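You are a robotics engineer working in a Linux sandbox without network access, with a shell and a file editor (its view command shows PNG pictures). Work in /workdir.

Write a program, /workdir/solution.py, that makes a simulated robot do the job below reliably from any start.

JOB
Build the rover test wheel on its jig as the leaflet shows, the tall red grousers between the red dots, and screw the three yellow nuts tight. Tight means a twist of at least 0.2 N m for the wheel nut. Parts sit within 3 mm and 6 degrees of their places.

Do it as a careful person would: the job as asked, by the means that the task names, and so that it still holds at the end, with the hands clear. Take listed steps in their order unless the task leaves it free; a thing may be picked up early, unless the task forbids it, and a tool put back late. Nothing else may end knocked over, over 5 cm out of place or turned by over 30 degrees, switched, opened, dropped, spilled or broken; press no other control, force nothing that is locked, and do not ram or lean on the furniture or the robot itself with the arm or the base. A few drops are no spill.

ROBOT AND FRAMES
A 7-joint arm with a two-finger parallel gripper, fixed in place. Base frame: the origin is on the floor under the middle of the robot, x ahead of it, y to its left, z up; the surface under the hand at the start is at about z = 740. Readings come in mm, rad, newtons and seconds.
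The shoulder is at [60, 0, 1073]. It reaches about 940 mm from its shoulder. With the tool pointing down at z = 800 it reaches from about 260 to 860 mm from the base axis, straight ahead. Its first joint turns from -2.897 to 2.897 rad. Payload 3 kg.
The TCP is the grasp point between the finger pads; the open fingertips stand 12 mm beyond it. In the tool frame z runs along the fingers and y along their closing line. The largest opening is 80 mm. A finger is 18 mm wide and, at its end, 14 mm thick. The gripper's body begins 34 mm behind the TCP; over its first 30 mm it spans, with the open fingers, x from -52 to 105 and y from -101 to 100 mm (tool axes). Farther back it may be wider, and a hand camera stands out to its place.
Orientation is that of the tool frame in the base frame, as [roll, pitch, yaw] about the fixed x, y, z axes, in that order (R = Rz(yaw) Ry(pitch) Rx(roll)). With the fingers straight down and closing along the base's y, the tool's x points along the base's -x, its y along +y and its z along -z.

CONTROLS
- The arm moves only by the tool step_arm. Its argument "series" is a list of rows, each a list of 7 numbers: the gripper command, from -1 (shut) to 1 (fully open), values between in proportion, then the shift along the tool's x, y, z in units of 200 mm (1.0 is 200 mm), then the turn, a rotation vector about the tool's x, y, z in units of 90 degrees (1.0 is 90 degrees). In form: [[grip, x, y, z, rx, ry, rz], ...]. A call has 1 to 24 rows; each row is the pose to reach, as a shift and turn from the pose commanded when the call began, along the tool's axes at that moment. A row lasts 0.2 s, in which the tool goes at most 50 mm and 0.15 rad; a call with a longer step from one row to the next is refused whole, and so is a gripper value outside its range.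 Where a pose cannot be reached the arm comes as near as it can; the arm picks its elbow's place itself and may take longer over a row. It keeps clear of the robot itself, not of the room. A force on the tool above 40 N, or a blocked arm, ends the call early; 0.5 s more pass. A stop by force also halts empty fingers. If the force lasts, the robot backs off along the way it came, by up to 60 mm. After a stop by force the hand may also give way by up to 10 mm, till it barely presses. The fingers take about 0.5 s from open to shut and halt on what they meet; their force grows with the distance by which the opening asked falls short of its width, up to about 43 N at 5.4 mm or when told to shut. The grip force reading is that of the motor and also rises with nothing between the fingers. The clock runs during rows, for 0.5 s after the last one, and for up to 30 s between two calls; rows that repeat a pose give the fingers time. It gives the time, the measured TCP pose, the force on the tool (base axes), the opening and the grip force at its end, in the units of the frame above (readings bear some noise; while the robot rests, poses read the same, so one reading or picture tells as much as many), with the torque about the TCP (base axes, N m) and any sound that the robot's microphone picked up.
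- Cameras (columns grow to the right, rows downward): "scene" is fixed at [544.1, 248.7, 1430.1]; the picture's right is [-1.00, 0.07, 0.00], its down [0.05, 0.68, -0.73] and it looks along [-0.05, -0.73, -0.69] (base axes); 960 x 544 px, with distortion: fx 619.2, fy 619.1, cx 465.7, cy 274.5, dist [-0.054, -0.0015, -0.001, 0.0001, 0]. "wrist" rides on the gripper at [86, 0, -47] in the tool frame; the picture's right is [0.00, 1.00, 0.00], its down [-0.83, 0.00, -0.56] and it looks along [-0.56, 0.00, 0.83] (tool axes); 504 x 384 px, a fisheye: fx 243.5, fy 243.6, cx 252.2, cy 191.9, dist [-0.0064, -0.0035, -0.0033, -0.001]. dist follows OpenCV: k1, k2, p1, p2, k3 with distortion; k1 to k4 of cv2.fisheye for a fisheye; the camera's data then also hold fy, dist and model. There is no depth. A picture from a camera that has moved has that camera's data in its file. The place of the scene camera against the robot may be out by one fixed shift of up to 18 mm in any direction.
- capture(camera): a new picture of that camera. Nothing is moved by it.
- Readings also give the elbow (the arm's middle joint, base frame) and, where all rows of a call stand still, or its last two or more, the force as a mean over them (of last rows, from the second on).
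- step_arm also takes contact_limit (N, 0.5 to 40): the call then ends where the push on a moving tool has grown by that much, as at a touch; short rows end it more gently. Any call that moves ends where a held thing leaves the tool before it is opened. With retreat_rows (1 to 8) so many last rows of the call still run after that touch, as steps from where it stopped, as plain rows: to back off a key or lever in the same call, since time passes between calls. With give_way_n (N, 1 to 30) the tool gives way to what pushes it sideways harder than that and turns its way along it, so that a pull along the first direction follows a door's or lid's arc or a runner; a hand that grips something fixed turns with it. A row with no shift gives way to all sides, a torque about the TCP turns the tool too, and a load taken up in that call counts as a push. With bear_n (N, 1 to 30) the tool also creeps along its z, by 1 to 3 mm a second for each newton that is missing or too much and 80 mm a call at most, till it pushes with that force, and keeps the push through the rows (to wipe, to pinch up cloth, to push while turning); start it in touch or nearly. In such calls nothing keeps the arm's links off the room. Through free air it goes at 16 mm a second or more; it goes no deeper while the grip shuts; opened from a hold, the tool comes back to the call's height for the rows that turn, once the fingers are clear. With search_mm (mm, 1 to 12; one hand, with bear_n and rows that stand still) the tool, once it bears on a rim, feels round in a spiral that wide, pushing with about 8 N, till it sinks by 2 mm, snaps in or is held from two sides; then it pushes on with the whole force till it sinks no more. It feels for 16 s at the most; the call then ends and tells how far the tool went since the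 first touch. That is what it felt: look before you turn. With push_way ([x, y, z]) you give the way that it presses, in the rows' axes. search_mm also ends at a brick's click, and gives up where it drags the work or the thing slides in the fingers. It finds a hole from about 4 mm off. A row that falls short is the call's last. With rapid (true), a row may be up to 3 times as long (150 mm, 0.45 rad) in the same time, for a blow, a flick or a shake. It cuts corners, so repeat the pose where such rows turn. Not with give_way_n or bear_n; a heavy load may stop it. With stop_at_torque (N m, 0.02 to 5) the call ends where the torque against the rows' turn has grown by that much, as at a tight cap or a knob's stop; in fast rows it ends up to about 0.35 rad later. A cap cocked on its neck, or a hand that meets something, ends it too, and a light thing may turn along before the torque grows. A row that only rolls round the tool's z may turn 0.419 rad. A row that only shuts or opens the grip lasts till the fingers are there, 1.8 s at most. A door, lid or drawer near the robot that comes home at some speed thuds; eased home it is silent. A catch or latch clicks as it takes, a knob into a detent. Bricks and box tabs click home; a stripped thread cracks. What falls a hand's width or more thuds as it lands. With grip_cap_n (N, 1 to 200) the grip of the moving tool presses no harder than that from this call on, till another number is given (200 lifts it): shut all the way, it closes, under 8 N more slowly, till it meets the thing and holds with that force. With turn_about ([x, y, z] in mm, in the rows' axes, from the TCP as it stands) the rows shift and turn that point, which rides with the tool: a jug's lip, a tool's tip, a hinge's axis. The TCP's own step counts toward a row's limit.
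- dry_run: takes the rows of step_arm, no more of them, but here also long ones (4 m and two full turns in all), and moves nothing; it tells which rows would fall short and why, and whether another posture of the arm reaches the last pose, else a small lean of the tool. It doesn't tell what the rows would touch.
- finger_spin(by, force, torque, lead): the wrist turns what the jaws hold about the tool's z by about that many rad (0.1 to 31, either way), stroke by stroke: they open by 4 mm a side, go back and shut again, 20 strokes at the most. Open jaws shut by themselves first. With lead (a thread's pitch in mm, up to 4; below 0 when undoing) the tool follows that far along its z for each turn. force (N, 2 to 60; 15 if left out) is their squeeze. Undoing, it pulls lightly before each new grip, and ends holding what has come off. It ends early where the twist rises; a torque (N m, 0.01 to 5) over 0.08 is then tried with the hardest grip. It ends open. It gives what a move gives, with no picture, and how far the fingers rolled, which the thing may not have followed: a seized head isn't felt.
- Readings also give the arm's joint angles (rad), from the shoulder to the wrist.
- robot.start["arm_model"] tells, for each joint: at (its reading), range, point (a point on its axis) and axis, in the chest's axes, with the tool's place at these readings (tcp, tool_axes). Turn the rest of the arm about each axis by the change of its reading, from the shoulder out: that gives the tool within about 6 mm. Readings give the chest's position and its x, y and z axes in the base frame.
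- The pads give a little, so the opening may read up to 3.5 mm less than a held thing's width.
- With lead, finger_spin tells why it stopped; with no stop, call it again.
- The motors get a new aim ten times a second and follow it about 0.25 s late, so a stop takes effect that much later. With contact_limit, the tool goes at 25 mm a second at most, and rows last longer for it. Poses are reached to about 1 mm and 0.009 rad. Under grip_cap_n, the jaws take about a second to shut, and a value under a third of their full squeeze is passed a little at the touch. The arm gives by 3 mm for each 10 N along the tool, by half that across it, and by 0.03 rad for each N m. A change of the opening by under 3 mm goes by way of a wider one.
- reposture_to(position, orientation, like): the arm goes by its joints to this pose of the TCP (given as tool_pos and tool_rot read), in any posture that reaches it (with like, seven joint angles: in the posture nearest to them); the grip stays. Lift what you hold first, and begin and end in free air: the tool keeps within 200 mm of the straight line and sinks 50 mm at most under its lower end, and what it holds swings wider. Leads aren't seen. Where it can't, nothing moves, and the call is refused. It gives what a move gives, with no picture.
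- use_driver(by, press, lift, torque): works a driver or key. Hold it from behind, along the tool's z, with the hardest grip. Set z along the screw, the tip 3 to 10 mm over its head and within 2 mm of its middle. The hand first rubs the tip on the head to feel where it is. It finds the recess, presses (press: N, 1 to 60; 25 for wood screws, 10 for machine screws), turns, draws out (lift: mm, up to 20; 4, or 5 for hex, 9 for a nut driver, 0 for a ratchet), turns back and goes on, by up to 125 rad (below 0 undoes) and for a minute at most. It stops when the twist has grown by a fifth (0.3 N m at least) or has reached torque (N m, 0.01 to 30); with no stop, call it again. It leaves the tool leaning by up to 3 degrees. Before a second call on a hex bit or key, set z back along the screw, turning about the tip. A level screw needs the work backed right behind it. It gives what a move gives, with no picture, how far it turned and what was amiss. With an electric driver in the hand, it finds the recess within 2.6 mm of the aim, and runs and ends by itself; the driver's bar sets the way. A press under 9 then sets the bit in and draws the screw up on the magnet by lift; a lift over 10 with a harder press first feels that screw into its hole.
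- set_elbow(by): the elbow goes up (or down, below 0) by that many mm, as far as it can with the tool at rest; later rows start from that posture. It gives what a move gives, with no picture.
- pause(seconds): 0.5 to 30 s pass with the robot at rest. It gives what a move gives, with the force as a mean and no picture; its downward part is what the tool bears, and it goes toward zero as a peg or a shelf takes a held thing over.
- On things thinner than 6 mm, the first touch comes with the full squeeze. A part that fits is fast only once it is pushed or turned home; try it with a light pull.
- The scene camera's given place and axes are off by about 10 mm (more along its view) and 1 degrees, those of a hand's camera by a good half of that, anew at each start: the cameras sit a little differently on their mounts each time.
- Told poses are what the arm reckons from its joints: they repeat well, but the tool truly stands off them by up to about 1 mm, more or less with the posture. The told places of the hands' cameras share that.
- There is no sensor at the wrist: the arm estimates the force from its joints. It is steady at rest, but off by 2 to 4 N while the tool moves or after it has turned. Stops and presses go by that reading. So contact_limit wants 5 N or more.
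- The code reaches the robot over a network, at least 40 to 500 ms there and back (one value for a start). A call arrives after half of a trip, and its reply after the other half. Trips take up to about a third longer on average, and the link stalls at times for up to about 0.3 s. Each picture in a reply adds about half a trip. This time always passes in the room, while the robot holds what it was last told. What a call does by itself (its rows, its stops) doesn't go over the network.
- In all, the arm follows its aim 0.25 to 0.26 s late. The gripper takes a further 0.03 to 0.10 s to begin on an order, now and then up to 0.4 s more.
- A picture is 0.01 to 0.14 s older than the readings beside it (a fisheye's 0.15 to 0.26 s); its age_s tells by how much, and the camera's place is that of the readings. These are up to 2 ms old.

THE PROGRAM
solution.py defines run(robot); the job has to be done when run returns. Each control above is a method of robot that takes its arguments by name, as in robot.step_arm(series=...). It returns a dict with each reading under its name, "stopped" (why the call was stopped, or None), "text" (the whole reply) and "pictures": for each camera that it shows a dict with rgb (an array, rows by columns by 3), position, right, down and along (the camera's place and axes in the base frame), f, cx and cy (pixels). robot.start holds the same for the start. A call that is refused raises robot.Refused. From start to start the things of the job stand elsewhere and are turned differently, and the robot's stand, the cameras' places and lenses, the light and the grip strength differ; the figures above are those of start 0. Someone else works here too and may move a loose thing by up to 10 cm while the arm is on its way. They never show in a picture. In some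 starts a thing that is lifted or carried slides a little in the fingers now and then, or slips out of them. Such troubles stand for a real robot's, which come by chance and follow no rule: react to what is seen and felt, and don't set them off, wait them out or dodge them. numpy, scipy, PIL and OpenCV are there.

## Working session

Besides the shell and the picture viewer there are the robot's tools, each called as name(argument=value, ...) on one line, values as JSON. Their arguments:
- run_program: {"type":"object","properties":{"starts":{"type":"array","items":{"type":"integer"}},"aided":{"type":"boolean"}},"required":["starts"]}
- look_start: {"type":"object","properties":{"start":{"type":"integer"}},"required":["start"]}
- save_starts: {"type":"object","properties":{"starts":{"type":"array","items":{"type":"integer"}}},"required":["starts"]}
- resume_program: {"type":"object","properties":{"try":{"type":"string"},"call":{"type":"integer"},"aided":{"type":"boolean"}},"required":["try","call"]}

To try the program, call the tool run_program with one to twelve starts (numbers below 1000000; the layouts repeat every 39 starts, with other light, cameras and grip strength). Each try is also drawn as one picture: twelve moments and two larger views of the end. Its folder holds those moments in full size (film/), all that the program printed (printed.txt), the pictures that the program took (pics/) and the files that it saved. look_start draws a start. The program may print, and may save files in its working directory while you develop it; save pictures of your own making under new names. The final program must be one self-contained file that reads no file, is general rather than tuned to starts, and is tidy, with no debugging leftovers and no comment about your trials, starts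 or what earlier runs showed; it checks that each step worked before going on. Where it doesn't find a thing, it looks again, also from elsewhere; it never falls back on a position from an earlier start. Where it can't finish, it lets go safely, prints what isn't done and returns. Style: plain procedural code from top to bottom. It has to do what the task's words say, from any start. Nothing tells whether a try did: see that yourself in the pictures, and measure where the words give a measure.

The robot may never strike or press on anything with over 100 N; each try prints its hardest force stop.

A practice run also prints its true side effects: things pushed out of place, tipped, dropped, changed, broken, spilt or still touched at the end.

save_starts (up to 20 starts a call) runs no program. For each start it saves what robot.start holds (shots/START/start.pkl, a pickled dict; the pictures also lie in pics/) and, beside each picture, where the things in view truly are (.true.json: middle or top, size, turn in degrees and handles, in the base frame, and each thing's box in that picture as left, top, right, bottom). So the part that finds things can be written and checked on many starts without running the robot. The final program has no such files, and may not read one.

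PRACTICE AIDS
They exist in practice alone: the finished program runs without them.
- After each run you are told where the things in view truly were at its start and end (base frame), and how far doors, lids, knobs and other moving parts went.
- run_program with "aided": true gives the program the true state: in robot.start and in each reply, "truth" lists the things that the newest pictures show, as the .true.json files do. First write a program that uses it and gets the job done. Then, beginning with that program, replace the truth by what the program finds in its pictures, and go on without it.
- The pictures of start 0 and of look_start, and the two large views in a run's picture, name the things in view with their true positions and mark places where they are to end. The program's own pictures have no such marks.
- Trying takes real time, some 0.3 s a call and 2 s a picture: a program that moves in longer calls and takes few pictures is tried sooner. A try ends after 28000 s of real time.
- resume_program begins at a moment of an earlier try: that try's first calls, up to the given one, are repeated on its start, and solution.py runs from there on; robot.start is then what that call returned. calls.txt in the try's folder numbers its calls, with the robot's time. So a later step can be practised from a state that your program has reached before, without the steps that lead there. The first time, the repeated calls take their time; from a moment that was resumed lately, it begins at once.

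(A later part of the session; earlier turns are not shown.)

```bash
cd /workdir && cat src/30_vision.py src/50_stock.py
```

```text
# ---------------------------------------------------------------- pictures

def project(view, points):
    local = (points - view["camera"][:3, 3]) @ view["camera"][:3, :3]
    radius = np.hypot(local[..., 0], local[..., 1]) + 1e-9
    k = view["dist"]
    if view["fisheye"]:
        a = np.minimum(np.arctan2(radius, local[..., 2]), 1.5)
        a2 = a * a
        reach = a * (1 + a2 * (k[0] + a2 * (k[1] + a2 * (k[2] + a2 * k[3]))))
    else:
        a = np.minimum(radius / np.maximum(local[..., 2], 1e-3), 1.5)
        reach = a * (1 + a * a * (k[0] + a * a * k[1]))
    return local[..., :2] * (reach / radius)[..., None] * view["f"] + view["c"]


def pixels_at(image, places):
    column = np.clip(places[..., 0] + 0.5, 0, image.shape[1] - 1).astype(int)
    row = np.clip(places[..., 1] + 0.5, 0, image.shape[0] - 1).astype(int)
    return image[row, column]


def edge_field(image, blur, floor):
    """Per pixel, the direction of the gradient as a doubled angle, of length near 1 on clear edges."""
    smooth = cv2.GaussianBlur(image, (0, 0), blur)
    gx, gy = (cv2.Sobel(smooth, cv2.CV_32F, *order) / 8 for order in ((1, 0), (0, 1)))
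    xx, yy, xy = (gx * gx).sum(2), (gy * gy).sum(2), (gx * gy).sum(2)
    floor = floor * (0.5 + smooth.mean(2) / 100)
    return np.dstack([xx - yy, 2 * xy]) / (xx + yy + floor ** 2)[..., None]


def colour_map(view, colour):
    """Per pixel, from 0 to 1, how well it has the colour."""
    if colour not in view:
        image = cv2.GaussianBlur(view["image"], (0, 0), 0.8) / view["white"]
        hue, saturation, value = cv2.split(cv2.cvtColor(image + 0.03, cv2.COLOR_RGB2HSV))
        if colour == "grey":
            fit = np.clip((0.8 - value) / 0.2, 0, 1)
        elif colour == "black":
            around = cv2.morphologyEx(value, cv2.MORPH_CLOSE, np.ones((91, 91), np.uint8))
            fit = np.clip((0.85 - value / around) / 0.35, 0, 1) * np.clip((0.5 - saturation) / 0.15, 0, 1)
        else:
            middle, width = {"red": (0, 20), "yellow": (47, 20), "green": (130, 40), "blue": (218, 35)}[colour]
            fit = np.clip((width - abs(wrap(hue - middle))) / 8, 0, 1) * np.clip((saturation - 0.2) / 0.15, 0, 1)
        view[colour] = fit.astype(np.float32)
    return view[colour]


def told_camera(picture):
    pose = frame(*picture["position"])
    axes = np.column_stack([picture["right"], picture["down"], picture["along"]])
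    pose[:3, :3] = Rotation.from_matrix(axes).as_matrix()
    return pose


def mount_view(view):
    """Places a view of the hand camera by the present calibration, and masks the hand in it."""
    view["tool"] = shifted(view["told"], *-state["camera_shift"]) @ inv(CAMERA)
    view["camera"] = view["tool"] @ CAMERA @ step_pose(state["mount"])
    rows, columns = np.indices(view["free"].shape)
    hand = (np.hypot(columns - view["c"][0], rows - view["c"][1]) > 1.01 * view["f"][0]).astype(np.uint8)
    for solid in hand_solids(view["opening"])[:7]:
        outline = apply(view["tool"], np.array(solid_edges(solid, 4))[:, :3])
        hull = cv2.convexHull(project(view, outline).astype(np.int32))
        if solid[4] - solid[3] < 100:
            cv2.fillConvexPoly(hand, hull, 1)
    front = project(view, apply(view["tool"], np.array([(22.0, y, -34) for y in range(-102, 103, 12)])))
    cv2.fillPoly(hand, [np.vstack([front, [front[-1, 0], 999], [front[0, 0], 999]]).astype(np.int32)], 1)
    margin = 7 if state["mount"].any() else 41
    view["free"][3:-3, 3:-3] = 1 - cv2.dilate(hand, np.ones((margin, margin), np.uint8))[3:-3, 3:-3]


def make_view(picture, opening):
    image = picture["rgb"].astype(np.float32)
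    pale = image[(image.min(2) > 0.72 * image.max(2)) & (image.max(2) > 60)]
    white = np.median(pale, axis=0) if len(pale) > 500 else np.full(3, 120.0)
    view = dict(image=image, white=white.astype(np.float32), field=edge_field(image, 1.0, 2.5),
                free=np.zeros(image.shape[:2], np.float32), told=told_camera(picture),
                camera=told_camera(picture), opening=opening, fisheye=picture["model"] == "fisheye",
                f=np.array([picture["f"], picture["fy"]]), c=np.array([picture["cx"], picture["cy"]]),
                dist=picture["dist"])
    view["free"][3:-3, 3:-3] = 1
    if view["fisheye"]:
        mount_view(view)
    return view


# ---------------------------------------------------------------- fitting models to pictures

def facing_edges(edges, eye):
    """Places of the edge samples for an eye (or eyes) in the model's frame, and which of them face it."""
    rays = eye[..., None, :] - edges[:, :3]
    facing = ((rays * edges[:, 6:9]).sum(-1) > 0) | ((rays * edges[:, 9:12]).sum(-1) > 0) | (edges[:, 12] != 0)
    sideways = unit(rays[..., [1, 0, 2]] * [-1, 1, 0])
    return edges[:, :3] + edges[:, 12:] * sideways, facing


def visible_edges(kind, pose, eye, others=()):
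    """Points and tangents, in the model's frame, of the edges that nothing hides from the eye."""
    model = MODELS[kind]
    eye = apply(inv(pose), eye)[0]
    points, facing = facing_edges(model["edges"], eye)
    points, tangents = points[facing], model["edges"][facing, 3:6]
    steps = np.r_[1.2:12:1.2, 12:100:2.5]
    rays = points[:, None] + unit(eye - points)[:, None] * steps[:, None]
    clear = distance_to(model["solids"], rays).min(1) > -0.25
    for other in others:
        shape = MODELS[other["kind"]]
        apart = norm(middle_of(other["kind"], other["pose"]) - middle_of(kind, pose))
        if apart < model["size"] + shape["size"] + 90:
            clear &= distance_to(shape["solids"], apply(inv(other["pose"]) @ pose, rays[:, 2:])).min(1) > -0.4
    return points[clear], tangents[clear]


def edge_normals(view, points, tangents):
    places = project(view, points)
    along = unit(project(view, points + 0.2 * tangents) - places)
    return places, along[..., ::-1] * [-1, 1]


def agreement(field, normals):
    nx, ny = normals[..., 0], normals[..., 1]
    return field[..., 0] * (nx * nx - ny * ny) + field[..., 1] * 2 * nx * ny


def colour_share(kind, poses, view):
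    model = MODELS[kind]
    places = project(view, apply(poses, model["body"]))
    free = pixels_at(view["free"], places)
    return (pixels_at(colour_map(view, model["colour"]), places) * free).sum(-1) / (free.sum(-1) + 1)


def quick_score(kind, poses, views, marks_only=False):
    """How well each of many poses fits the views; hidden edges are only roughly left out."""
    edges = np.vstack(MODELS[kind]["marks"]) if marks_only else MODELS[kind]["edges"][:160]
    total = np.zeros(len(poses))
    for view in views:
        points, facing = facing_edges(edges, apply(inv(poses), view["camera"][None, :3, 3])[:, 0])
        places, normals = edge_normals(view, apply(poses, points), edges[:, 3:6] @ poses[:, :3, :3].swapaxes(1, 2))
        counted = facing * pixels_at(view["free"], places)
        total += (agreement(pixels_at(view["field"], places), normals) * counted).sum(1) / (counted.sum(1) + 15)
        if MODELS[kind]["colour"]:
            total += 0.5 * colour_share(kind, poses, view)
    return total / len(views)


def anneal(kind, pose, views, reach, pivot, count):
    """Random search about a pose, over steps of about reach in the pivot's frame."""
    random = np.random.default_rng(1)
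    best = np.zeros((1, 6))
    for scale, number, keep in ((1, 3 * count, 30), (0.4, count, 20), (0.2, count, 10), (0.1, count, 5), (0.05, count, 1)):
        steps = best[random.integers(len(best), size=number)] + random.uniform(-1, 1, (number, 6)) * reach * scale
        steps = np.vstack([best, steps])
        scores = quick_score(kind, pivot @ step_pose(steps) @ inv(pivot) @ pose, views)
        best = steps[np.argsort(-scores)[:keep]]
    return best[0]


def match_edges(view, pose, points, tangents, window):
    """Looks across each edge sample, window pixels either way, for the edge in the picture."""
    places, normals = edge_normals(view, apply(pose, points), tangents @ pose[:3, :3].T)
    inside = pixels_at(view["free"], places) > 0
    points, places, normals = points[inside], places[inside], normals[inside]
    if not len(points):
        return dict(view=view, points=points, places=places, normals=normals, weights=np.zeros(0))
    offsets = np.arange(-window - 1.5, window + 1.51, 0.25)
    line = (places[:, None] + offsets[:, None] * normals[:, None]).astype(np.float32)
    along = (normals[:, None, ::-1] * [-1, 1]).astype(np.float32)
    profile = sum(cv2.remap(view["image"], line + k * along, None, cv2.INTER_CUBIC,
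                            borderMode=cv2.BORDER_REPLICATE) for k in (-1, 0, 1)) / 3
    slope = norm(gaussian_filter1d(profile, 2.2, axis=1, order=1), axis=2)[:, 5:-5] * 4
    offsets = offsets[6:-6]
    before, here, after = slope[:, :-2], slope[:, 1:-1], slope[:, 2:]
    peaks = np.sqrt(here) * (here >= before) * (here > after) * np.exp(-(offsets / window) ** 2)
    at = np.arange(len(points)), peaks.argmax(1)
    fraction = (before[at] - after[at]) / (2 * (before[at] - 2 * here[at] + after[at]) - 1e-9)
    places = places + normals * (offsets[at[1]] + 0.25 * np.clip(fraction, -1, 1))[:, None]
    weights = np.clip(1.5 * agreement(pixels_at(view["field"], places), normals) - 0.3, 0, 1) * (peaks[at] > 0)
    return dict(view=view, points=points, places=places, normals=normals, weights=weights)


def edge_errors(match, poses):
    return ((project(match["view"], apply(poses, match["points"])) - match["places"]) * match["normals"]).sum(-1)


def fit(kind, pose, views, reach, others=(), pivot=None, effort=300):
    """Best pose within about reach of the given one, and how well the pictures bear it out.

    reach is in the axes of pivot, by default the base's axes at the thing's middle;
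    effort is the size of the random search that goes first."""
    if pivot is None:
        pivot = frame(*middle_of(kind, pose))
    local = inv(pivot) @ pose
    step = anneal(kind, pose, views, reach, pivot, effort) if effort else np.zeros(6)
    probes = np.diag(spread(0.05, 0.05, 0.05, 0.05, 0.05, 0.05))
    prior = np.diag(1 / (reach + 1e-6) ** 2)
    pose = pivot @ step_pose(step) @ local
    edges = [visible_edges(kind, pose, view["camera"][:3, 3], others) for view in views]
    for window in (4, 3, 2, 1.5, 1.5):
        matches = [match_edges(view, pose, *seen, window) for view, seen in zip(views, edges)]
        weights = np.concatenate([match["weights"] for match in matches])
        for _ in range(3):
            poses = pivot @ step_pose(np.vstack([step, step + probes])) @ local
            errors = np.concatenate([edge_errors(match, poses) for match in matches], axis=1)
            slopes = (errors[1:] - errors[0]) / probes.diagonal()[:, None]
            trusted = slopes * weights / (1 + (errors[0] / (0.3 * window)) ** 2)
            step = step - np.linalg.solve(trusted @ slopes.T + prior, trusted @ errors[0] + prior @ step)
        pose = pivot @ step_pose(step) @ local
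    edge_share = (weights * np.exp(-(errors[0] / 1.0) ** 2)).sum() / (len(weights) + 10)
    colour = np.mean([colour_share(kind, pose, view) for view in views]) if MODELS[kind]["colour"] else 1.0
    return dict(kind=kind, pose=pose, quality=edge_share * min(1.0, colour / 0.6), step=step, matches=matches)


def scrutinised(found):
    """The fit, marked down if only one of several views, one half of the thing or edges of one direction bear it out."""
    shares, evenness = [], []
    most = max(len(match["normals"]) for match in found["matches"])
    for match in found["matches"]:
        normals, front = match["normals"], match["points"][:, 0] > MODELS[found["kind"]]["middle"][0]
        if len(normals) > most / 2:
            support = match["weights"] * np.exp(-edge_errors(match, found["pose"]) ** 2) + 1e-3
            shares.append(min(1.2 * support.mean(), 2 * (support[front].sum() + 1) / (front.sum() + 1)))
            ratio = np.linalg.det(normals.T * support @ normals) / np.linalg.det(normals.T @ normals + np.eye(2) / 2)
            evenness.append(np.sqrt(abs(ratio)) / support.mean())
    if not shares:
        return found
    quality = min(found["quality"], np.median(shares)) * min(1, np.average(evenness, weights=shares) / 0.7)
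    return dict(found, quality=quality)


def from_above(views, ground, colour=None):
    """The edge field (or a colour's map) on a level grid of points, as a mean over the views."""
    total, seen = 0, 0.5
    for view in views:
        places = cv2.resize(project(view, cv2.resize(ground, (150, 150))).astype(np.float32), ground.shape[:2])
        free = cv2.remap(view["free"], places, None, cv2.INTER_NEAREST)[..., None]
        if colour:
            layer = cv2.remap(colour_map(view, colour), places, None, cv2.INTER_LINEAR)[..., None]
        else:
            layer = edge_field(cv2.remap(view["image"], places, None, cv2.INTER_LINEAR), 0.9, 4.0)
        total, seen = total + layer * free, seen + free
    return total / seen


def sweep(kind, rest, views, centre, radius, count):
    """The count likeliest places of a thing that lies in the pose rest, within radius of centre."""
    model = MODELS[kind]
    cell = np.clip(model["size"] / 20, 1.5, 4)
    half, border = int(radius / cell), int(model["size"] / cell) + 2
    ticks = np.arange(-half - border, half + border + 1) * cell
    ground = np.dstack([*np.meshgrid(ticks + centre[0], ticks + centre[1]), np.zeros((len(ticks),) * 2)])
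    rest = shifted(rest, *-middle_of(kind, rest)[:2], TABLE)
    points, tangents = visible_edges(kind, rest, np.array([0, 0, TABLE + 1000.0]))
    points, tangents = apply(rest, points), tangents @ rest[:3, :3].T
    level = abs(tangents[:, 2]) < 0.9
    points, normals = points[level][:90], unit(tangents[level][:90, [1, 0, 2]] * [-1, 1, 0])
    body = apply(rest, model["body"][:25])
    heights = np.round(points[:, 2] / (2 * cell))
    fields = {height: cv2.split(from_above(views, ground + [0, 0, points[heights == height, 2].mean()]))
              for height in set(heights)}
    if model["colour"]:
        tint = from_above(views, ground + [0, 0, body[:, 2].mean()], model["colour"])[..., 0]

    def window(image, point):
        column, row = np.round(point[:2] / cell).astype(int) + border
        return image[row:row + 2 * half + 1, column:column + 2 * half + 1]

    best = np.full((2 * half + 1,) * 2, -1, np.float32)
    best_yaw = np.zeros_like(best)
    turn = max(model["turn"], 1) if abs(rest[2, 2]) > 0.99 else 360
    for yaw in np.arange(0, turn, np.degrees(2 * cell / model["size"])):
        turned = frame(yaw=yaw)
        score = np.zeros_like(best)
        for point, (nx, ny, _), height in zip(apply(turned, points), apply(turned, normals), heights):
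            for part, share in zip(fields[height], (nx * nx - ny * ny, 2 * nx * ny)):
                cv2.scaleAdd(window(part, point), share / len(points), score, score)
        for point in apply(turned, body) if model["colour"] else ():
            cv2.scaleAdd(window(tint, point), 0.6 / len(body), score, score)
        best_yaw[score > best] = yaw
        best = np.maximum(best, score)
    poses = []
    for _ in range(count):
        row, column = np.unravel_index(best.argmax(), best.shape)
        poses.append(frame(*ground[row + border, column + border], yaw=best_yaw[row, column]) @ rest)
        cv2.circle(best, (int(column), int(row)), int(min(20, 0.7 * model["size"]) / cell), -1, -1)
    return poses
# ---------------------------------------------------------------- finding the things
# state["things"] lists all that is known, each as a dict with kind, pose and seat;
# seat is None till the thing is part of the wheel.

FAINT, FOUND, SURE = 0.24, 0.3, 0.45        # qualities of a fit: worth a look, good enough, beyond doubt


def things_of(kind):
    return [thing for thing in state["things"] if thing["kind"] == kind]


def all_but(thing):
    return [other for other in state["things"] if other is not thing]


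def is_loose(thing):
    return thing["seat"] is None


def jig_pose():
    return things_of("jig")[0]["pose"]


def missing(kind):
    return COUNT.get(kind, 1) - len(things_of(kind))


def views_of(kind, pose, views):
    """The three nearest of the views that show the place."""
    body = apply(pose, MODELS[kind]["body"])
    shares = [pixels_at(view["free"], project(view, body)).mean() for view in views]
    showing = [view for view, share in zip(views, shares) if share >= 0.7 * max(shares)]
    return sorted(showing, key=lambda view: norm(view["camera"][:3, 3] - body.mean(0)))[:3]


def fit_resting(kind, pose, views, others, effort=300):
    """Fits a thing that rests near the given pose, and finds how its holes and dots are turned."""
    views = views_of(kind, pose, views)
    reach = spread(4, 4, 0.3, 0.1, 0.1, min(300 / MODELS[kind]["size"], 12))
    if kind == "nut" and abs(pose[2, 2]) > 0.99:
        reach[5] = 0
    found = fit(kind, pose, views, reach, others, effort=effort)
    if MODELS[kind]["turn"] == 120:
        poses = np.array([found["pose"] @ frame(yaw=yaw) for yaw in range(-60, 60)])
        pose = poses[quick_score(kind, poses, views, marks_only=True).argmax()]
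        found = fit(kind, pose, views, reach, others, effort=0)
    return found


def level_at(points):
    """Height of what a thing rests on at these points: the table, the board or the foot of the jig."""
    gaps = [distance_to(MODELS[plate["kind"]]["solids"], apply(inv(plate["pose"]), points) * [1, 1, 0] + [0, 0, 3])
            for plate in things_of("board") + things_of("jig")]
    return TABLE + 6 * (np.min(gaps, axis=0) < -2)


def gap_under(kind, pose):
    points = apply(pose, MODELS[kind]["hull"])
    return (points[:, 2] - level_at(points)).min()


def fit_leaning(kind, pose, views, others):
    """Like fit_resting, but the thing may be propped up by something."""
    flat = fit_resting(kind, pose, views, others, effort=60)
    pose = fit(kind, flat["pose"], views, spread(2, 2, 4, 9, 9, 4), others, effort=100)["pose"]
    gap = gap_under(kind, pose)
    propped = fit_resting(kind, shifted(pose, z=-gap if gap < 2 else 0), views, others, effort=0)
    is_flat = gap_under(kind, flat["pose"]) > -2.5 and flat["quality"] > 0.85 * propped["quality"]
    return flat if is_flat else propped


def overlaps(thing, other):
    body = apply(inv(other["pose"]) @ thing["pose"], MODELS[thing["kind"]]["body"])
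    return other["kind"] != "clip" and (distance_to(MODELS[other["kind"]]["solids"], body) < 0).mean() > 0.25


def is_new(found, quality):
    return found["quality"] > quality and not any(overlaps(found, other) for other in state["things"])


def add_best(kind, fits):
    """Takes the best of the fits into the known things, as long as things of the kind are missing."""
    for found in sorted(fits, key=lambda found: -found["quality"]):
        if missing(kind) and found["kind"] == kind and is_new(found, FOUND):
            state["things"].append(dict(kind=kind, pose=found["pose"], seat=None))
            note("found", desc(found))  #D


def search(kind, views, centre, radius):
    """Looks for the missing things of a kind, upright on the table or on the board."""
    if not missing(kind):
        return
    poses = [pose for height in ((0, 6) if MODELS[kind]["size"] < 40 else (0,)) for pose in
             sweep(kind, shifted(MODELS[kind]["rests"][0], z=height), views, centre, radius, missing(kind) + 1)
             if kind not in COUNT or level_at(middle_of(kind, pose))[0] == TABLE + height]
    add_best(kind, [fit_resting(kind, pose, views, state["things"]) for pose in poses])


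def search_clips(views):
    """Looks for grousers in the clips of the parts board."""
    for board in things_of("board"):
        ways = [pose @ np.array(CLIPS) for pose in twins("board", board["pose"])]
        clips = max(ways, key=lambda poses: sum(quick_score(kind, poses, views).sum() for kind in LENGTH))
        state["things"] += [dict(kind="clip", pose=pose, seat=None) for pose in clips]
        fits = [best_of(fit_resting(kind, pose, views, state["things"]) for kind in LENGTH) for pose in clips]
        for kind in LENGTH:
            add_best(kind, fits)


def blanked(view, kind):
    """The view without the edges and the colour of those known things that might pass for one of the kind."""
    colour, known = MODELS[kind]["colour"], np.zeros(view["free"].shape, np.uint8)
    for thing in state["things"] if colour == "black" else things_of(kind):
        points = MODELS[thing["kind"]]["skin"]
        if thing["kind"] in ("jig", "board", "flange", "rim", "keeper"):
            points = visible_edges(thing["kind"], thing["pose"], view["camera"][:3, 3], all_but(thing))[0]
        places = project(view, apply(thing["pose"], points))
        column, row = np.clip(places + 0.5, 0, np.array(known.shape[::-1]) - 1).astype(int).T
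        known[row, column] = 1
    rest = 1 - cv2.dilate(known, np.ones((5, 5), np.uint8))
    tint = {colour: colour_map(view, colour) * rest} if colour else {}
    return dict(view, field=view["field"] * rest[..., None], **tint)


def turned_round(kind, pose):
    middle = frame(*middle_of(kind, pose))
    return middle @ frame(yaw=180) @ inv(middle) @ pose


def scour(kind, views, centre, radius, likely):
    """Fits, the best first, of an unknown thing that lies any way up within radius of centre
    (low down, or on top of the wheel, as centre is) or stands in one of the likely poses."""
    fits = [fit_resting(kind, pose, views, state["things"], effort=0)
            for pose in likely if norm((middle_of(kind, pose) - centre)[:2]) < radius]
    views = [blanked(view, kind) for view in views]
    poses = []
    for rest in MODELS[kind]["rests"]:
        aloft = centre[2] - TABLE - middle_of(kind, rest)[2] + np.arange(-12, 13, 6)
        for height in (0, 6) if centre[2] < TABLE + 60 else aloft:
            poses += sweep(kind, shifted(rest, z=height), views, centre, radius, 3 if radius > 30 else 2)
    poses += [turned_round(kind, pose) for pose in poses]
    poses = np.array([fit(kind, pose, views, spread(5, 5, 0, 0, 0, 8), effort=40)["pose"] for pose in poses])
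    poses = poses[np.argsort(-quick_score(kind, poses, views))[:8]]
    fits += [fit_leaning(kind, pose, views, state["things"]) for pose in poses]
    return sorted(map(scrutinised, fits), key=lambda found: -found["quality"])
```

```bash
cd /workdir && cat src/35_calibration.py src/40_arm.py src/60_plan.py
```

```text
def best_of(fits):
    return max(fits, key=lambda found: found["quality"])


def aim_point(view):
    """Where the camera's axis meets the table."""
    camera = view["camera"]
    return camera[:3, 3] + camera[:3, 2] * (TABLE - camera[2, 3]) / camera[2, 2]


def spot_jig(view, centre, radius):
    """The jig in a view whose camera is only roughly placed."""
    reach = spread(6, 6, 10, 1, 1, 4)
    plate = best_of(fit("jig", pose, [view], reach) for pose in sweep("jig", np.eye(4), [view], centre, radius, 3))
    return best_of(fit("jig", plate["pose"] @ frame(yaw=yaw), [view], reach / 2) for yaw in (0, 90, 180, 270))


def solve_mount(pose, matches):
    """Sets the hand camera's mount so that one level pose of the jig agrees with all views; returns that pose."""
    pose = frame(*pose[:2, 3], TABLE, angle_of(pose[:, 0]))
    prior = np.r_[spread(10, 10, 10, 1, 1, 1), spread(50, 50, 0.1, 0.01, 0.01, 20)]

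    def errors(numbers):
        rows = [0.3 * numbers / prior]
        for match in matches:
            match["view"]["camera"] = match["view"]["tool"] @ CAMERA @ step_pose(numbers[:6])
            rows.append(edge_errors(match, pose @ step_pose(numbers[6:])) * np.sqrt(match["weights"]))
        return np.concatenate(rows)

    numbers = least_squares(errors, np.r_[state["mount"], np.zeros(6)], x_scale=prior).x
    numbers = least_squares(errors, numbers, x_scale=prior, loss="soft_l1", f_scale=0.4).x
    state["mount"] = numbers[:6]
    return pose @ step_pose(numbers[6:])


def calibrate(views, centre):
    """Finds how the hand camera sits on its mount from views of the jig; returns the jig."""
    sights = [spot_jig(view, centre, 60) for view in views]
    jig = best_of(sights)
    sights = [s for s in sights if s["quality"] > 0.6 * jig["quality"] and misfit("jig", s["pose"], jig["pose"])[1] < 10]
    for reach in (spread(4, 4, 4, 1, 1, 2), spread(1, 1, 1, 0.2, 0.2, 0.5), spread(1, 1, 1, 0.2, 0.2, 0.5)):
        pose = solve_mount(jig["pose"], [sight["matches"][0] for sight in sights if sight["quality"] > 0.3])
        for view in views:
            mount_view(view)
        sights = [fit("jig", pose, [view], reach, effort=300 if reach[0] > 2 else 0) for view in views]
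    note("mount", deg(state["mount"]), [(round(float(s["quality"]), 2), deg(s["step"])[:3].tolist()) for s in sights])  #D
    return fit("jig", pose, views, spread(1, 1, 0, 0, 0, 1), effort=0)
# ---------------------------------------------------------------- the arm

DOWN = frame(pitch=180)
WRIST_MIDDLE = 48           # the hand's yaw against the arm with the last joint in the middle of its range
ROUND_THE_MAST = [(140, 540, 1100, 30), (185, 500, 1150, 90), (185, 130, 1330, 90), (60, 130, 1330, 60)]


def azimuth_of(point):
    return wrap(angle_of(point - SHOULDER) - 30) + 30


def wrist_of(tool):
    head = tool[:3, 3] - 207 * tool[:3, 2]
    return head + 88 * unit(np.cross(np.cross(tool[:3, 2], SHOULDER - head), tool[:3, 2]))


def stretch_of(tool):
    """Distance from the shoulder to the wrist; the straight arm spans 719 mm."""
    return norm(wrist_of(tool) - SHOULDER)


def drawn_in(tool, stretch):
    """The pose, moved toward the robot as far as it takes to keep within that stretch."""
    while stretch_of(tool) > stretch:
        tool = shifted(tool, *-3 * heading(azimuth_of(tool[:3, 3])))
    return tool


def tool_numbers(tool):
    """Position, lean from straight down as a rotation vector, the yaw at which the
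    wrist is in the middle of its range, and the twist from there."""
    lean = unit(np.cross([0, 0, -1], tool[:3, 2])) * np.arccos(np.clip(-tool[2, 2], -1, 1))
    yaw = angle_of(Rotation.from_rotvec(-lean).apply(-tool[:3, 0]))
    middle = azimuth_of(tool[:3, 3] - 207 * tool[:3, 2]) + WRIST_MIDDLE
    return np.r_[tool[:3, 3], lean, middle, wrap(yaw - middle)]


def tool_from(numbers):
    return step_pose(numbers[:6]) @ frame(yaw=numbers[6] + numbers[7]) @ DOWN


def path_through(waypoints, stride=45.0, turn=0.14):
    """Poses at most stride mm and turn rad apart that turn the wrist the way it can go."""
    poses = []
    for start, end in zip(waypoints, waypoints[1:]):
        a, b = tool_numbers(start), tool_numbers(end)
        angle = norm(b[3:6] - a[3:6]) + np.radians(abs((b - a)[6:].sum()))
        count = int(max(norm(b[:3] - a[:3]) / stride, angle / turn)) + 1
        poses += [tool_from(a + (b - a) * (k + 1) / count) for k in range(count)]
    return poses


def record(reply, aim=None):
    """Keeps the readings, and the pose that the arm is told to hold, from which the next rows count."""
    roll, pitch, yaw = np.degrees(reply["tool_rot"])
    tool = frame(*reply["tool_pos"], yaw, pitch, roll)
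    if aim is not None and "on the row's line" in (reply["stopped"] or ""):
        aim[:3, 3] = tool[:3, 3]
    elif reply["stopped"]:
        aim = None
    state["aim"] = aim if aim is not None and is_near(tool, aim, 4, 1) else tool.copy()
    state.update(tool=tool, opening=reply["opening"], joints=reply["joint angles"])
    note_reply(reply)  #D
    return reply


def steps_to(start, poses):
    """Steps from the start to each pose of a path; their rotation vectors run on beyond half a turn."""
    steps = [np.zeros(6)]
    for pose in poses:
        step = step_between(start, pose)
        other = step - 2 * np.pi * np.r_[0, 0, 0, unit(step[3:])]
        steps.append(min(step, other, key=lambda way: norm((way - steps[-1])[3:])))
    return steps[1:]


def rows_of(steps):
    """One row for each step (a shift and a rotation vector from the present pose)."""
    return [[float(v) for v in (state["grip"] / 40 - 1, *step[:3] / 200, *step[3:] / (np.pi / 2))] for step in steps]


def send(steps, **options):
    return record(state["robot"].step_arm(series=rows_of(steps), **options), state["aim"] @ step_pose(steps[-1]))


def can_reach(*waypoints):
    """Asks the robot whether its joints allow the way through these poses."""
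    steps = steps_to(state["aim"], path_through([state["aim"], *waypoints], 100, 0.7))
    try:
        return "fall short" not in state["robot"].dry_run(series=rows_of(steps))["text"]
    except state["robot"].Refused:
        return False


def move(*waypoints, stride=45.0, turn=0.14, rest=0, **options):
    """Goes through the waypoints and stays for rest rows. Tells whether nothing stopped it."""
    poses = path_through([state["aim"], *waypoints], stride, turn)
    poses += poses[-1:] * rest
    start = state["aim"]
    for first in range(0, len(poses), 22):
        batch = poses[first:first + 22]
        reply = send(steps_to(start, batch), **options)
        start = batch[-1]
        if reply["stopped"] or not is_near(state["tool"], start, 8, 3):
            return False
    return True


def ease_to(tool, limit, stride=5.0):
    """A slow move that makes up for the arm's lag and ends at a touch. Tells whether it got there."""
    state["aim"][:3, 3] = state["tool"][:3, 3]
    return move(tool, stride=stride, rest=1, contact_limit=limit)


def reposture(tool):
    """Goes to the pose by the joints, with the elbow in the arm's upright plane."""
    like = [np.radians(azimuth_of(tool[:3, 3])), 0.4, 0, 1.8, 0, 1, -np.radians(tool_numbers(tool)[7] + WRIST_MIDDLE)]
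    try:
        record(state["robot"].reposture_to(position=tool[:3, 3].tolist(), like=[float(v) for v in like],
                                           orientation=Rotation.from_matrix(tool[:3, :3]).as_euler("xyz").tolist()))
    except state["robot"].Refused:
        note("reposture refused")  #D
        return False
    return True


def unfold(tool):
    """First move of the arm. If the forearm is hooked behind the mast on the robot's own stand,
    the hand is led back round the mast and over the shoulder."""
    if not reposture(tool) and azimuth_of(state["tool"][:3, 3]) > 100:
        move(*[frame(*(SHOULDER + radius * heading(azimuth))[:2], height, yaw) @ DOWN
               for azimuth, radius, height, yaw in ROUND_THE_MAST])
        reposture(tool)
    move(tool, rest=1)


def set_grip(opening):
    state["grip"] = min(opening, 80.0)
    send(np.zeros((1, 6)))


def look(camera="wrist"):
    """A picture, once the arm has come to rest."""
    send(np.zeros((1, 6)))
    reply = state["robot"].capture(camera=camera)
    note_view(reply)  #D
    return make_view(reply["pictures"][camera], state["opening"])


def view_pose(point, turn, distance, lean=0.0):
    """Tool pose from which the hand camera has the point well in view; at turn 0 it looks away from the robot."""
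    slant = np.radians(22)
    spot = CAMERA[:3, 3] + distance * np.array([-np.sin(slant), 0, np.cos(slant)])
    return drawn_in(frame(*point, yaw=azimuth_of(point) + turn, pitch=lean) @ DOWN @ frame(*-spot), 700)
# ---------------------------------------------------------------- choosing grips and places

def grouser_grips(length):
    """By the blade, from back to tip, and, for one that lies, from end to end or across the back."""
    return ([((23, 0, 40), heading(90), 3, 0), ((23, 0, 40), heading(-90), 3, 2.5)]
            + [((length / 2, 0, z), heading(a), length, dislike)
               for a in (0, 180) for z, dislike in ((44, 4), (37, 4.5), (22.5, 5))]
            + [((x, 0, 22.5), (0, 0, side), 45, 4) for side in (-1, 1) for x in (4, length - 7)]
            + [((0, 0, 40), (0, side, 0), 9.6, 9) for side in (-1, 1)])


# Each grip: point for the TCP, closing line, width, and how little it is liked.
GRIPS = {
    "flange": [((0, 0, 23), heading(a), 27.5, 0) for a in range(0, 120, 15)],
    "rim": [((-51.7, 0, 46), heading(a), 16.7, 0) for a in (0, 180)],
    "keeper": [((0, 0, 19.2), heading(a), 25, 0) for a in range(0, 120, 15)],
    "nut": [((0, 0, 26), heading(0), 25, 0), ((0, 0, 20), heading(0), 25, 1)],
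    **{kind: grouser_grips(length) for kind, length in LENGTH.items()},
}
# The way from the first touch to the seat, and how much of it a part may slide down by itself.
DEPTH = {"flange": STUD_TOP - FLANGE_SEAT, "rim": STUD_TOP - RIM_SEAT, "keeper": STUD_TOP - KEEPER_SEAT,
         "nut": STUD_TOP - NUT_SEAT, "tall": 45.0, "low": 45.0}
SLIDE = {"flange": 50, "rim": 20, "keeper": 6, "nut": THREAD, "tall": 33, "low": 33}
PLAY = 13.0                 # the fingers open this much wider than the grip, or half of it where room is short
FINGERS = skin_of(hand_solids(0.1)[:6], 2.5)
BODY = skin_of(hand_solids(0.1)[6:], 7)
WRIST = skin_of([("tube", 0, 0, 0, 70, -70, -70)], 8)


def is_on_jig(kind, pose):
    return norm((middle_of(kind, pose) - jig_pose()[:3, 3])[:2]) < 75


def height_maps(things):
    """Heights of the table and the things on a 1 mm grid about the jig, widened by several margins."""
    heights = np.full((1200, 1200), TABLE, np.float32)
    for thing in things:
        points = apply(thing["pose"], MODELS[thing["kind"]]["skin"])
        column, row = np.clip(points[:, :2] - jig_pose()[:2, 3] + 600.5, 0, 1199).astype(int).T
        np.maximum.at(heights, (row, column), points[:, 2].astype(np.float32))
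    return {margin: cv2.dilate(heights, cv2.getStructuringElement(cv2.MORPH_ELLIPSE, (2 * margin + 1,) * 2))
            for margin in (1, 4, 12)}


def cells_at(grid, points):
    return pixels_at(grid, points[:, :2] - jig_pose()[:2, 3] + 600)


def depth_in(heights, points):
    return (cells_at(heights, points) - points[:, 2]).max()


def finger_points(tool, opening):
    return apply(tool, FINGERS + np.sign(FINGERS) * [0, opening / 2, 0])


def rise_of(tool, opening, maps, margins=(1, 4)):
    """How much higher the hand has to be to clear everything."""
    return max(depth_in(maps[margins[0]], finger_points(tool, opening)) + 0.5,
               depth_in(maps[margins[1]], apply(tool, BODY)) + 3, depth_in(maps[12], WRIST + wrist_of(tool)))


def strain_of(tool, slack=0):
    """How little the arm likes a pose."""
    numbers, stretch = tool_numbers(tool), stretch_of(tool)
    lean = np.degrees(norm(numbers[3:6]))
    if stretch > 715 + slack or lean > 66 + slack:
        return np.inf
    outward = np.degrees(np.arcsin(tool[:3, 2] @ heading(azimuth_of(tool[:3, 3]))))
    return (lean / 10 + max(0, abs(numbers[7]) - 135 + lean) / 12 + max(0, stretch - 695) / 8
            + max(0, outward - (stretch - 350) / 7) / 10)


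def seats_for(kind):
    """The places on the wheel that still lack a part of the kind."""
    if kind in LENGTH:
        seats = [rim["pose"] @ frame(yaw=a) @ frame(SLOT_BACK, 0, SLOT_FLOOR) for rim in things_of("rim")
                 for a in range(0, 360, 40) if (a % 120 == 0) == (kind == "tall")]
    elif kind == "nut":
        seats = [jig_pose() @ frame(yaw=a) @ frame(STUD_RADIUS, 0, NUT_SEAT) for a in (0, 120, 240)]
    else:
        seats = [jig_pose() @ frame(z=STUD_TOP - DEPTH[kind])]
    return [seat for seat in seats if not any(
        not is_loose(thing) and misfit(kind, thing["seat"], seat)[0] < 15 for thing in things_of(kind))]


def seat_near(kind, pose):
    return min((twin for seat in seats_for(kind) for twin in twins(kind, seat)),
               key=lambda twin: norm(step_between(twin, pose) * [1, 1, 1, 30, 30, 30]))


def room_map(maps, height):
    """Distance of each cell from anything that is at least that high."""
    return cv2.distanceTransform((maps[1] < TABLE + height).astype(np.uint8), cv2.DIST_L2, 3)


def awkwardness(spots, maps):
    """How hard it is for the hand to work at these places of the table."""
    reach = np.maximum(0, abs(norm((spots - SHOULDER)[:, :2], axis=1) - 560) - 90)
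    tried = sum(100 * (norm((spots - place)[:, :2], axis=1) < 50) for place in state["cramped"])
    room, headroom = (cells_at(room_map(maps, height), spots) for height in (2, 30))
    return reach + tried - np.minimum(room, 60) - np.minimum(headroom, 130)


def free_spots(thing, maps):
    """Three roomy places of the table between the things of the job, not too far from the thing."""
    grid = jig_pose()[:3, 3] + [(x, y, 0) for x, y in itertools.product(range(-300, 301, 20), repeat=2)]
    grid = grid[cells_at(room_map(maps, 2), grid) > MODELS[thing["kind"]]["size"]]
    spots = []
    for spot in grid[np.argsort(awkwardness(grid, maps) + norm(grid - thing["pose"][:3, 3], axis=1) / 10)]:
        if cv2.pointPolygonTest(state["ground"], spot[:2], False) > 0 and all(norm(spot - s) > 35 for s in spots):
            spots.append(spot)
    return spots[:3]


def places_for(thing, rests, maps):
    """For each of these ways for the thing to rest, a list of such poses on the table."""
    kind, spots = thing["kind"], free_spots(thing, maps)
    rests = [shifted(rest, *-middle_of(kind, rest)[:2], -apply(rest, MODELS[kind]["hull"])[:, 2].min()) for rest in rests]
    return [[frame(*spot, yaw) @ rest for spot in spots for yaw in range(0, 360, 30)] for rest in rests]


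def plan_put(kind, hold, opening, goals, maps, slack=0, bound=np.inf, via=()):
    """Cost and goal for a thing that has the pose hold in the tool frame; no goal if none is cheaper than bound."""
    best = bound, None
    if not goals:
        return best
    fall = SLIDE[kind] if is_on_jig(kind, goals[0]) else 15 * (tilt_of(goals[0]) > 60)
    turns = sorted(twins(kind, np.eye(4)), key=lambda turn: (goals[0] @ turn @ inv(hold))[2, 2])
    poses = [goal @ turn for goal in goals for turn in (turns if is_on_jig(kind, goal) else turns[:1])]
    for strain, pose in sorted(((strain_of(pose @ inv(hold), slack), pose) for pose in poses), key=lambda pair: pair[0]):
        if strain >= best[0]:
            break
        rise = max(0.0, rise_of(pose @ inv(hold), opening, maps))
        if rise <= fall + slack and strain + rise / 10 < best[0]:
            if can_reach(*via, pose @ inv(hold)):
                best = strain + rise / 10 - 0.2, pose
            elif via and not can_reach(*via):
                break
    return best


def grips_on(thing):
    """Cost, tool pose and width of each way to take the thing, the likeliest first."""
    kind, grips = thing["kind"], []
    for pose in twins(kind, thing["pose"]):
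        for point, direction, width, dislike in GRIPS[kind]:
            across = pose[:3, :3] @ direction
            if abs(across[2]) > 0.35 or kind in LENGTH and pose[2, 2] < -0.7:
                continue
            if abs(across[2]) < 0.2 and tilt_of(pose) > 60:
                across = unit(across * [1, 1, 0])
            down = unit(across * across[2] - [0, 0, 1])
            upright = frame(*apply(pose, point)[0])
            upright[:3, :3] = np.column_stack([np.cross(across, down), across, down])
            detour = norm(step_between(state["aim"], upright)[3:]) / 10
            for lean in range(-50, 51, 5):
                tool = upright @ frame(pitch=lean)
                grips.append((dislike + detour + strain_of(tool), tool, width))
    return sorted(grips, key=lambda grip: grip[0])


def bites(kind, hold, width):
    """Whether both pads get hold of the thing, and nothing else of the hand meets it."""
    points = apply(hold, MODELS[kind]["skin"])
    x, y, z = points.T
    y = y[(abs(x) < 8.3) & (z < 11.3) & (abs(y) < width / 2 + 20)]
    return len(y) and abs(np.ptp(y) - width) < 1.5 and distance_to(hand_solids(width)[6:], points[::5]).min() > 2


def plan_pick(thing, goals, maps):
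    """Tool pose, width and opening of the best grip by which the thing can be brought to a goal, or None."""
    kind, best_cost, best = thing["kind"], np.inf, None
    shallowest = 5 if any(is_on_jig(kind, goal) for goal in goals) else 20
    for (cost, tool, width), play in itertools.product(grips_on(thing), (PLAY, PLAY / 2)):
        if cost >= best_cost:
            break
        rise = max(0.0, rise_of(tool, width + play, maps))
        tool = shifted(tool, z=rise)
        hold = inv(tool) @ thing["pose"]
        if rise <= shallowest and all(bites(kind, shifted(hold, *slip * tool[:3, :3].T @ unit(tool[:3, 0] * [1, 1, 0])), width)
                                      for slip in (-3, 3)):
            cost += rise / 3 + (PLAY - play) / 4 + np.clip(rise_of(tool, width + play, maps, (4, 12)), 0, 1)
            strain, goal = plan_put(kind, hold, width + play, goals, maps, bound=best_cost - cost, via=[tool])
            if goal is not None:
                best_cost, best = cost + strain, (tool, width, width + play)
    note("plan", desc(thing), "cost %.1f" % best_cost, best and np.array([*best[1:], np.degrees(np.arcsin(best[0][2, 0])), tool_numbers(best[0])[7], stretch_of(best[0])]).round())  #D
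    return best


def points_near(place, things):
    points = np.vstack([apply(thing["pose"], MODELS[thing["kind"]]["skin"][::7]) for thing in things])
    return points[norm(points - place, axis=1) < 280]


def is_clear(tool, shift, opening, points):
    """Whether the hand misses the points all along a shift."""
    return all(distance_to(hand_solids(opening), apply(inv(tool), points - share * shift)).min() > 1
               for share in np.linspace(0, 1, 9))


def way_in(tool, opening, maps, points):
    """The pose in free air from which the hand can come to this one, if need be under the wheel; or None."""
    back = -80 * unit(tool[:3, 2] * [1, 1, 0.3])
    outside = shifted(tool, *back)
    if (strain_of(tool) < np.inf and rise_of(outside, opening, maps, (4, 4)) < 0
            and is_clear(tool, back, opening, points) and can_reach(outside, tool)):
        return outside
    return None


def plan_snatch(thing, maps):
    """Tool pose, the pose to come from, and the opening to take hold of a thing anyhow; or None."""
    middle = middle_of(thing["kind"], thing["pose"])
    skin, around = apply(thing["pose"], MODELS[thing["kind"]]["skin"]), points_near(middle, state["things"])
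    grips = []
    for yaw, lean, short, rise in itertools.product(range(0, 360, 15), range(-30, 46, 15), range(-18, 19, 9), (0, 4, 9)):
        tool = frame(*middle, yaw) @ frame(short) @ DOWN @ frame(pitch=lean)
        opening = 2 * abs(apply(inv(tool), skin)[:, 1]).max() + PLAY
        tips = finger_points(tool, opening)[::5]
        tool = shifted(tool, z=rise + max(0, (level_at(tips) + 1.5 - tips[:, 2]).max()))
        x, _, z = apply(inv(tool), skin).T
        bite = ((abs(x) < 8) & (z < 10)).mean()
        if bite > 0.03 and opening < 80:
            grips.append((strain_of(tool) + opening / 10 - 30 * min(bite, 0.3), tool, opening))
    for cost, tool, opening in sorted(grips, key=lambda grip: grip[0]):
        outside = way_in(tool, opening, maps, around)
        if outside is not None:
            note("plan", desc(thing), "cost %.1f" % cost, np.array([99, opening, np.degrees(np.arcsin(tool[2, 0])), tool_numbers(tool)[7], stretch_of(tool)]).round())  #D
            return tool, outside, opening
    return None


def plan_drag(thing, maps):
    """Tool pose with a fingertip just over a thing, the pose to come from, the opening,
    and the shift that draws the thing toward the open table; or None."""
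    middle, own = middle_of(thing["kind"], thing["pose"]), height_maps([thing])[1]
    body, around = apply(thing["pose"], MODELS[thing["kind"]]["body"]), points_near(middle, all_but(thing))
    shifts = np.array([60 * heading(angle) for angle in range(0, 360, 20)])
    swept = body + shifts[:, None, None] * np.linspace(0.1, 1, 10)[:, None, None]
    blocked = sum((distance_to(MODELS[other["kind"]]["solids"], apply(inv(other["pose"]), swept)) < 0).mean((1, 2))
                  for other in all_but(thing))
    shifts = shifts[np.argsort(awkwardness(middle + shifts, maps) + 2000 * blocked)[:4]]
    hull = apply(thing["pose"], MODELS[thing["kind"]]["hull"])
    spots = [hull[np.argsort(hull @ heading(angle))[:len(hull) // 12]].mean(0) for angle in range(0, 360, 45)]
    spots += [0.6 * spot + 0.4 * middle for spot in spots[::2]]
    touches = []
    for spot, yaw, lean, (opening, side) in itertools.product(
            spots, range(0, 360, 15), (-40, -20, -8, 0, 8, 20, 40), ((0, 0), (80, -47), (80, 47))):
        tool = frame(*spot, yaw) @ DOWN @ frame(pitch=lean) @ frame(0, side, -12)
        touches.append((strain_of(tool) + opening / 40 + norm(spot - middle) / 10, tool, opening))
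    for cost, tool, opening in sorted(touches, key=lambda touch: touch[0]):
        tool = shifted(tool, z=depth_in(own, finger_points(tool, opening)))
        if cost == np.inf or not is_clear(tool, np.zeros(3), opening, around[::10]):
            continue
        shift = next((shift for shift in shifts if is_clear(tool, shift, opening, around)
                      and strain_of(shifted(tool, *shift)) < np.inf), None)
        outside = None if shift is None else way_in(shifted(tool, z=5), opening, maps, around)
        if outside is not None:
            note("plan", desc(thing), "cost %.1f" % cost, np.array([88, opening, np.degrees(np.arcsin(tool[2, 0])), tool_numbers(tool)[7], stretch_of(tool), *shift[:2]]).round())  #D
            return shifted(tool, z=5), outside, opening, shift
    return None
```

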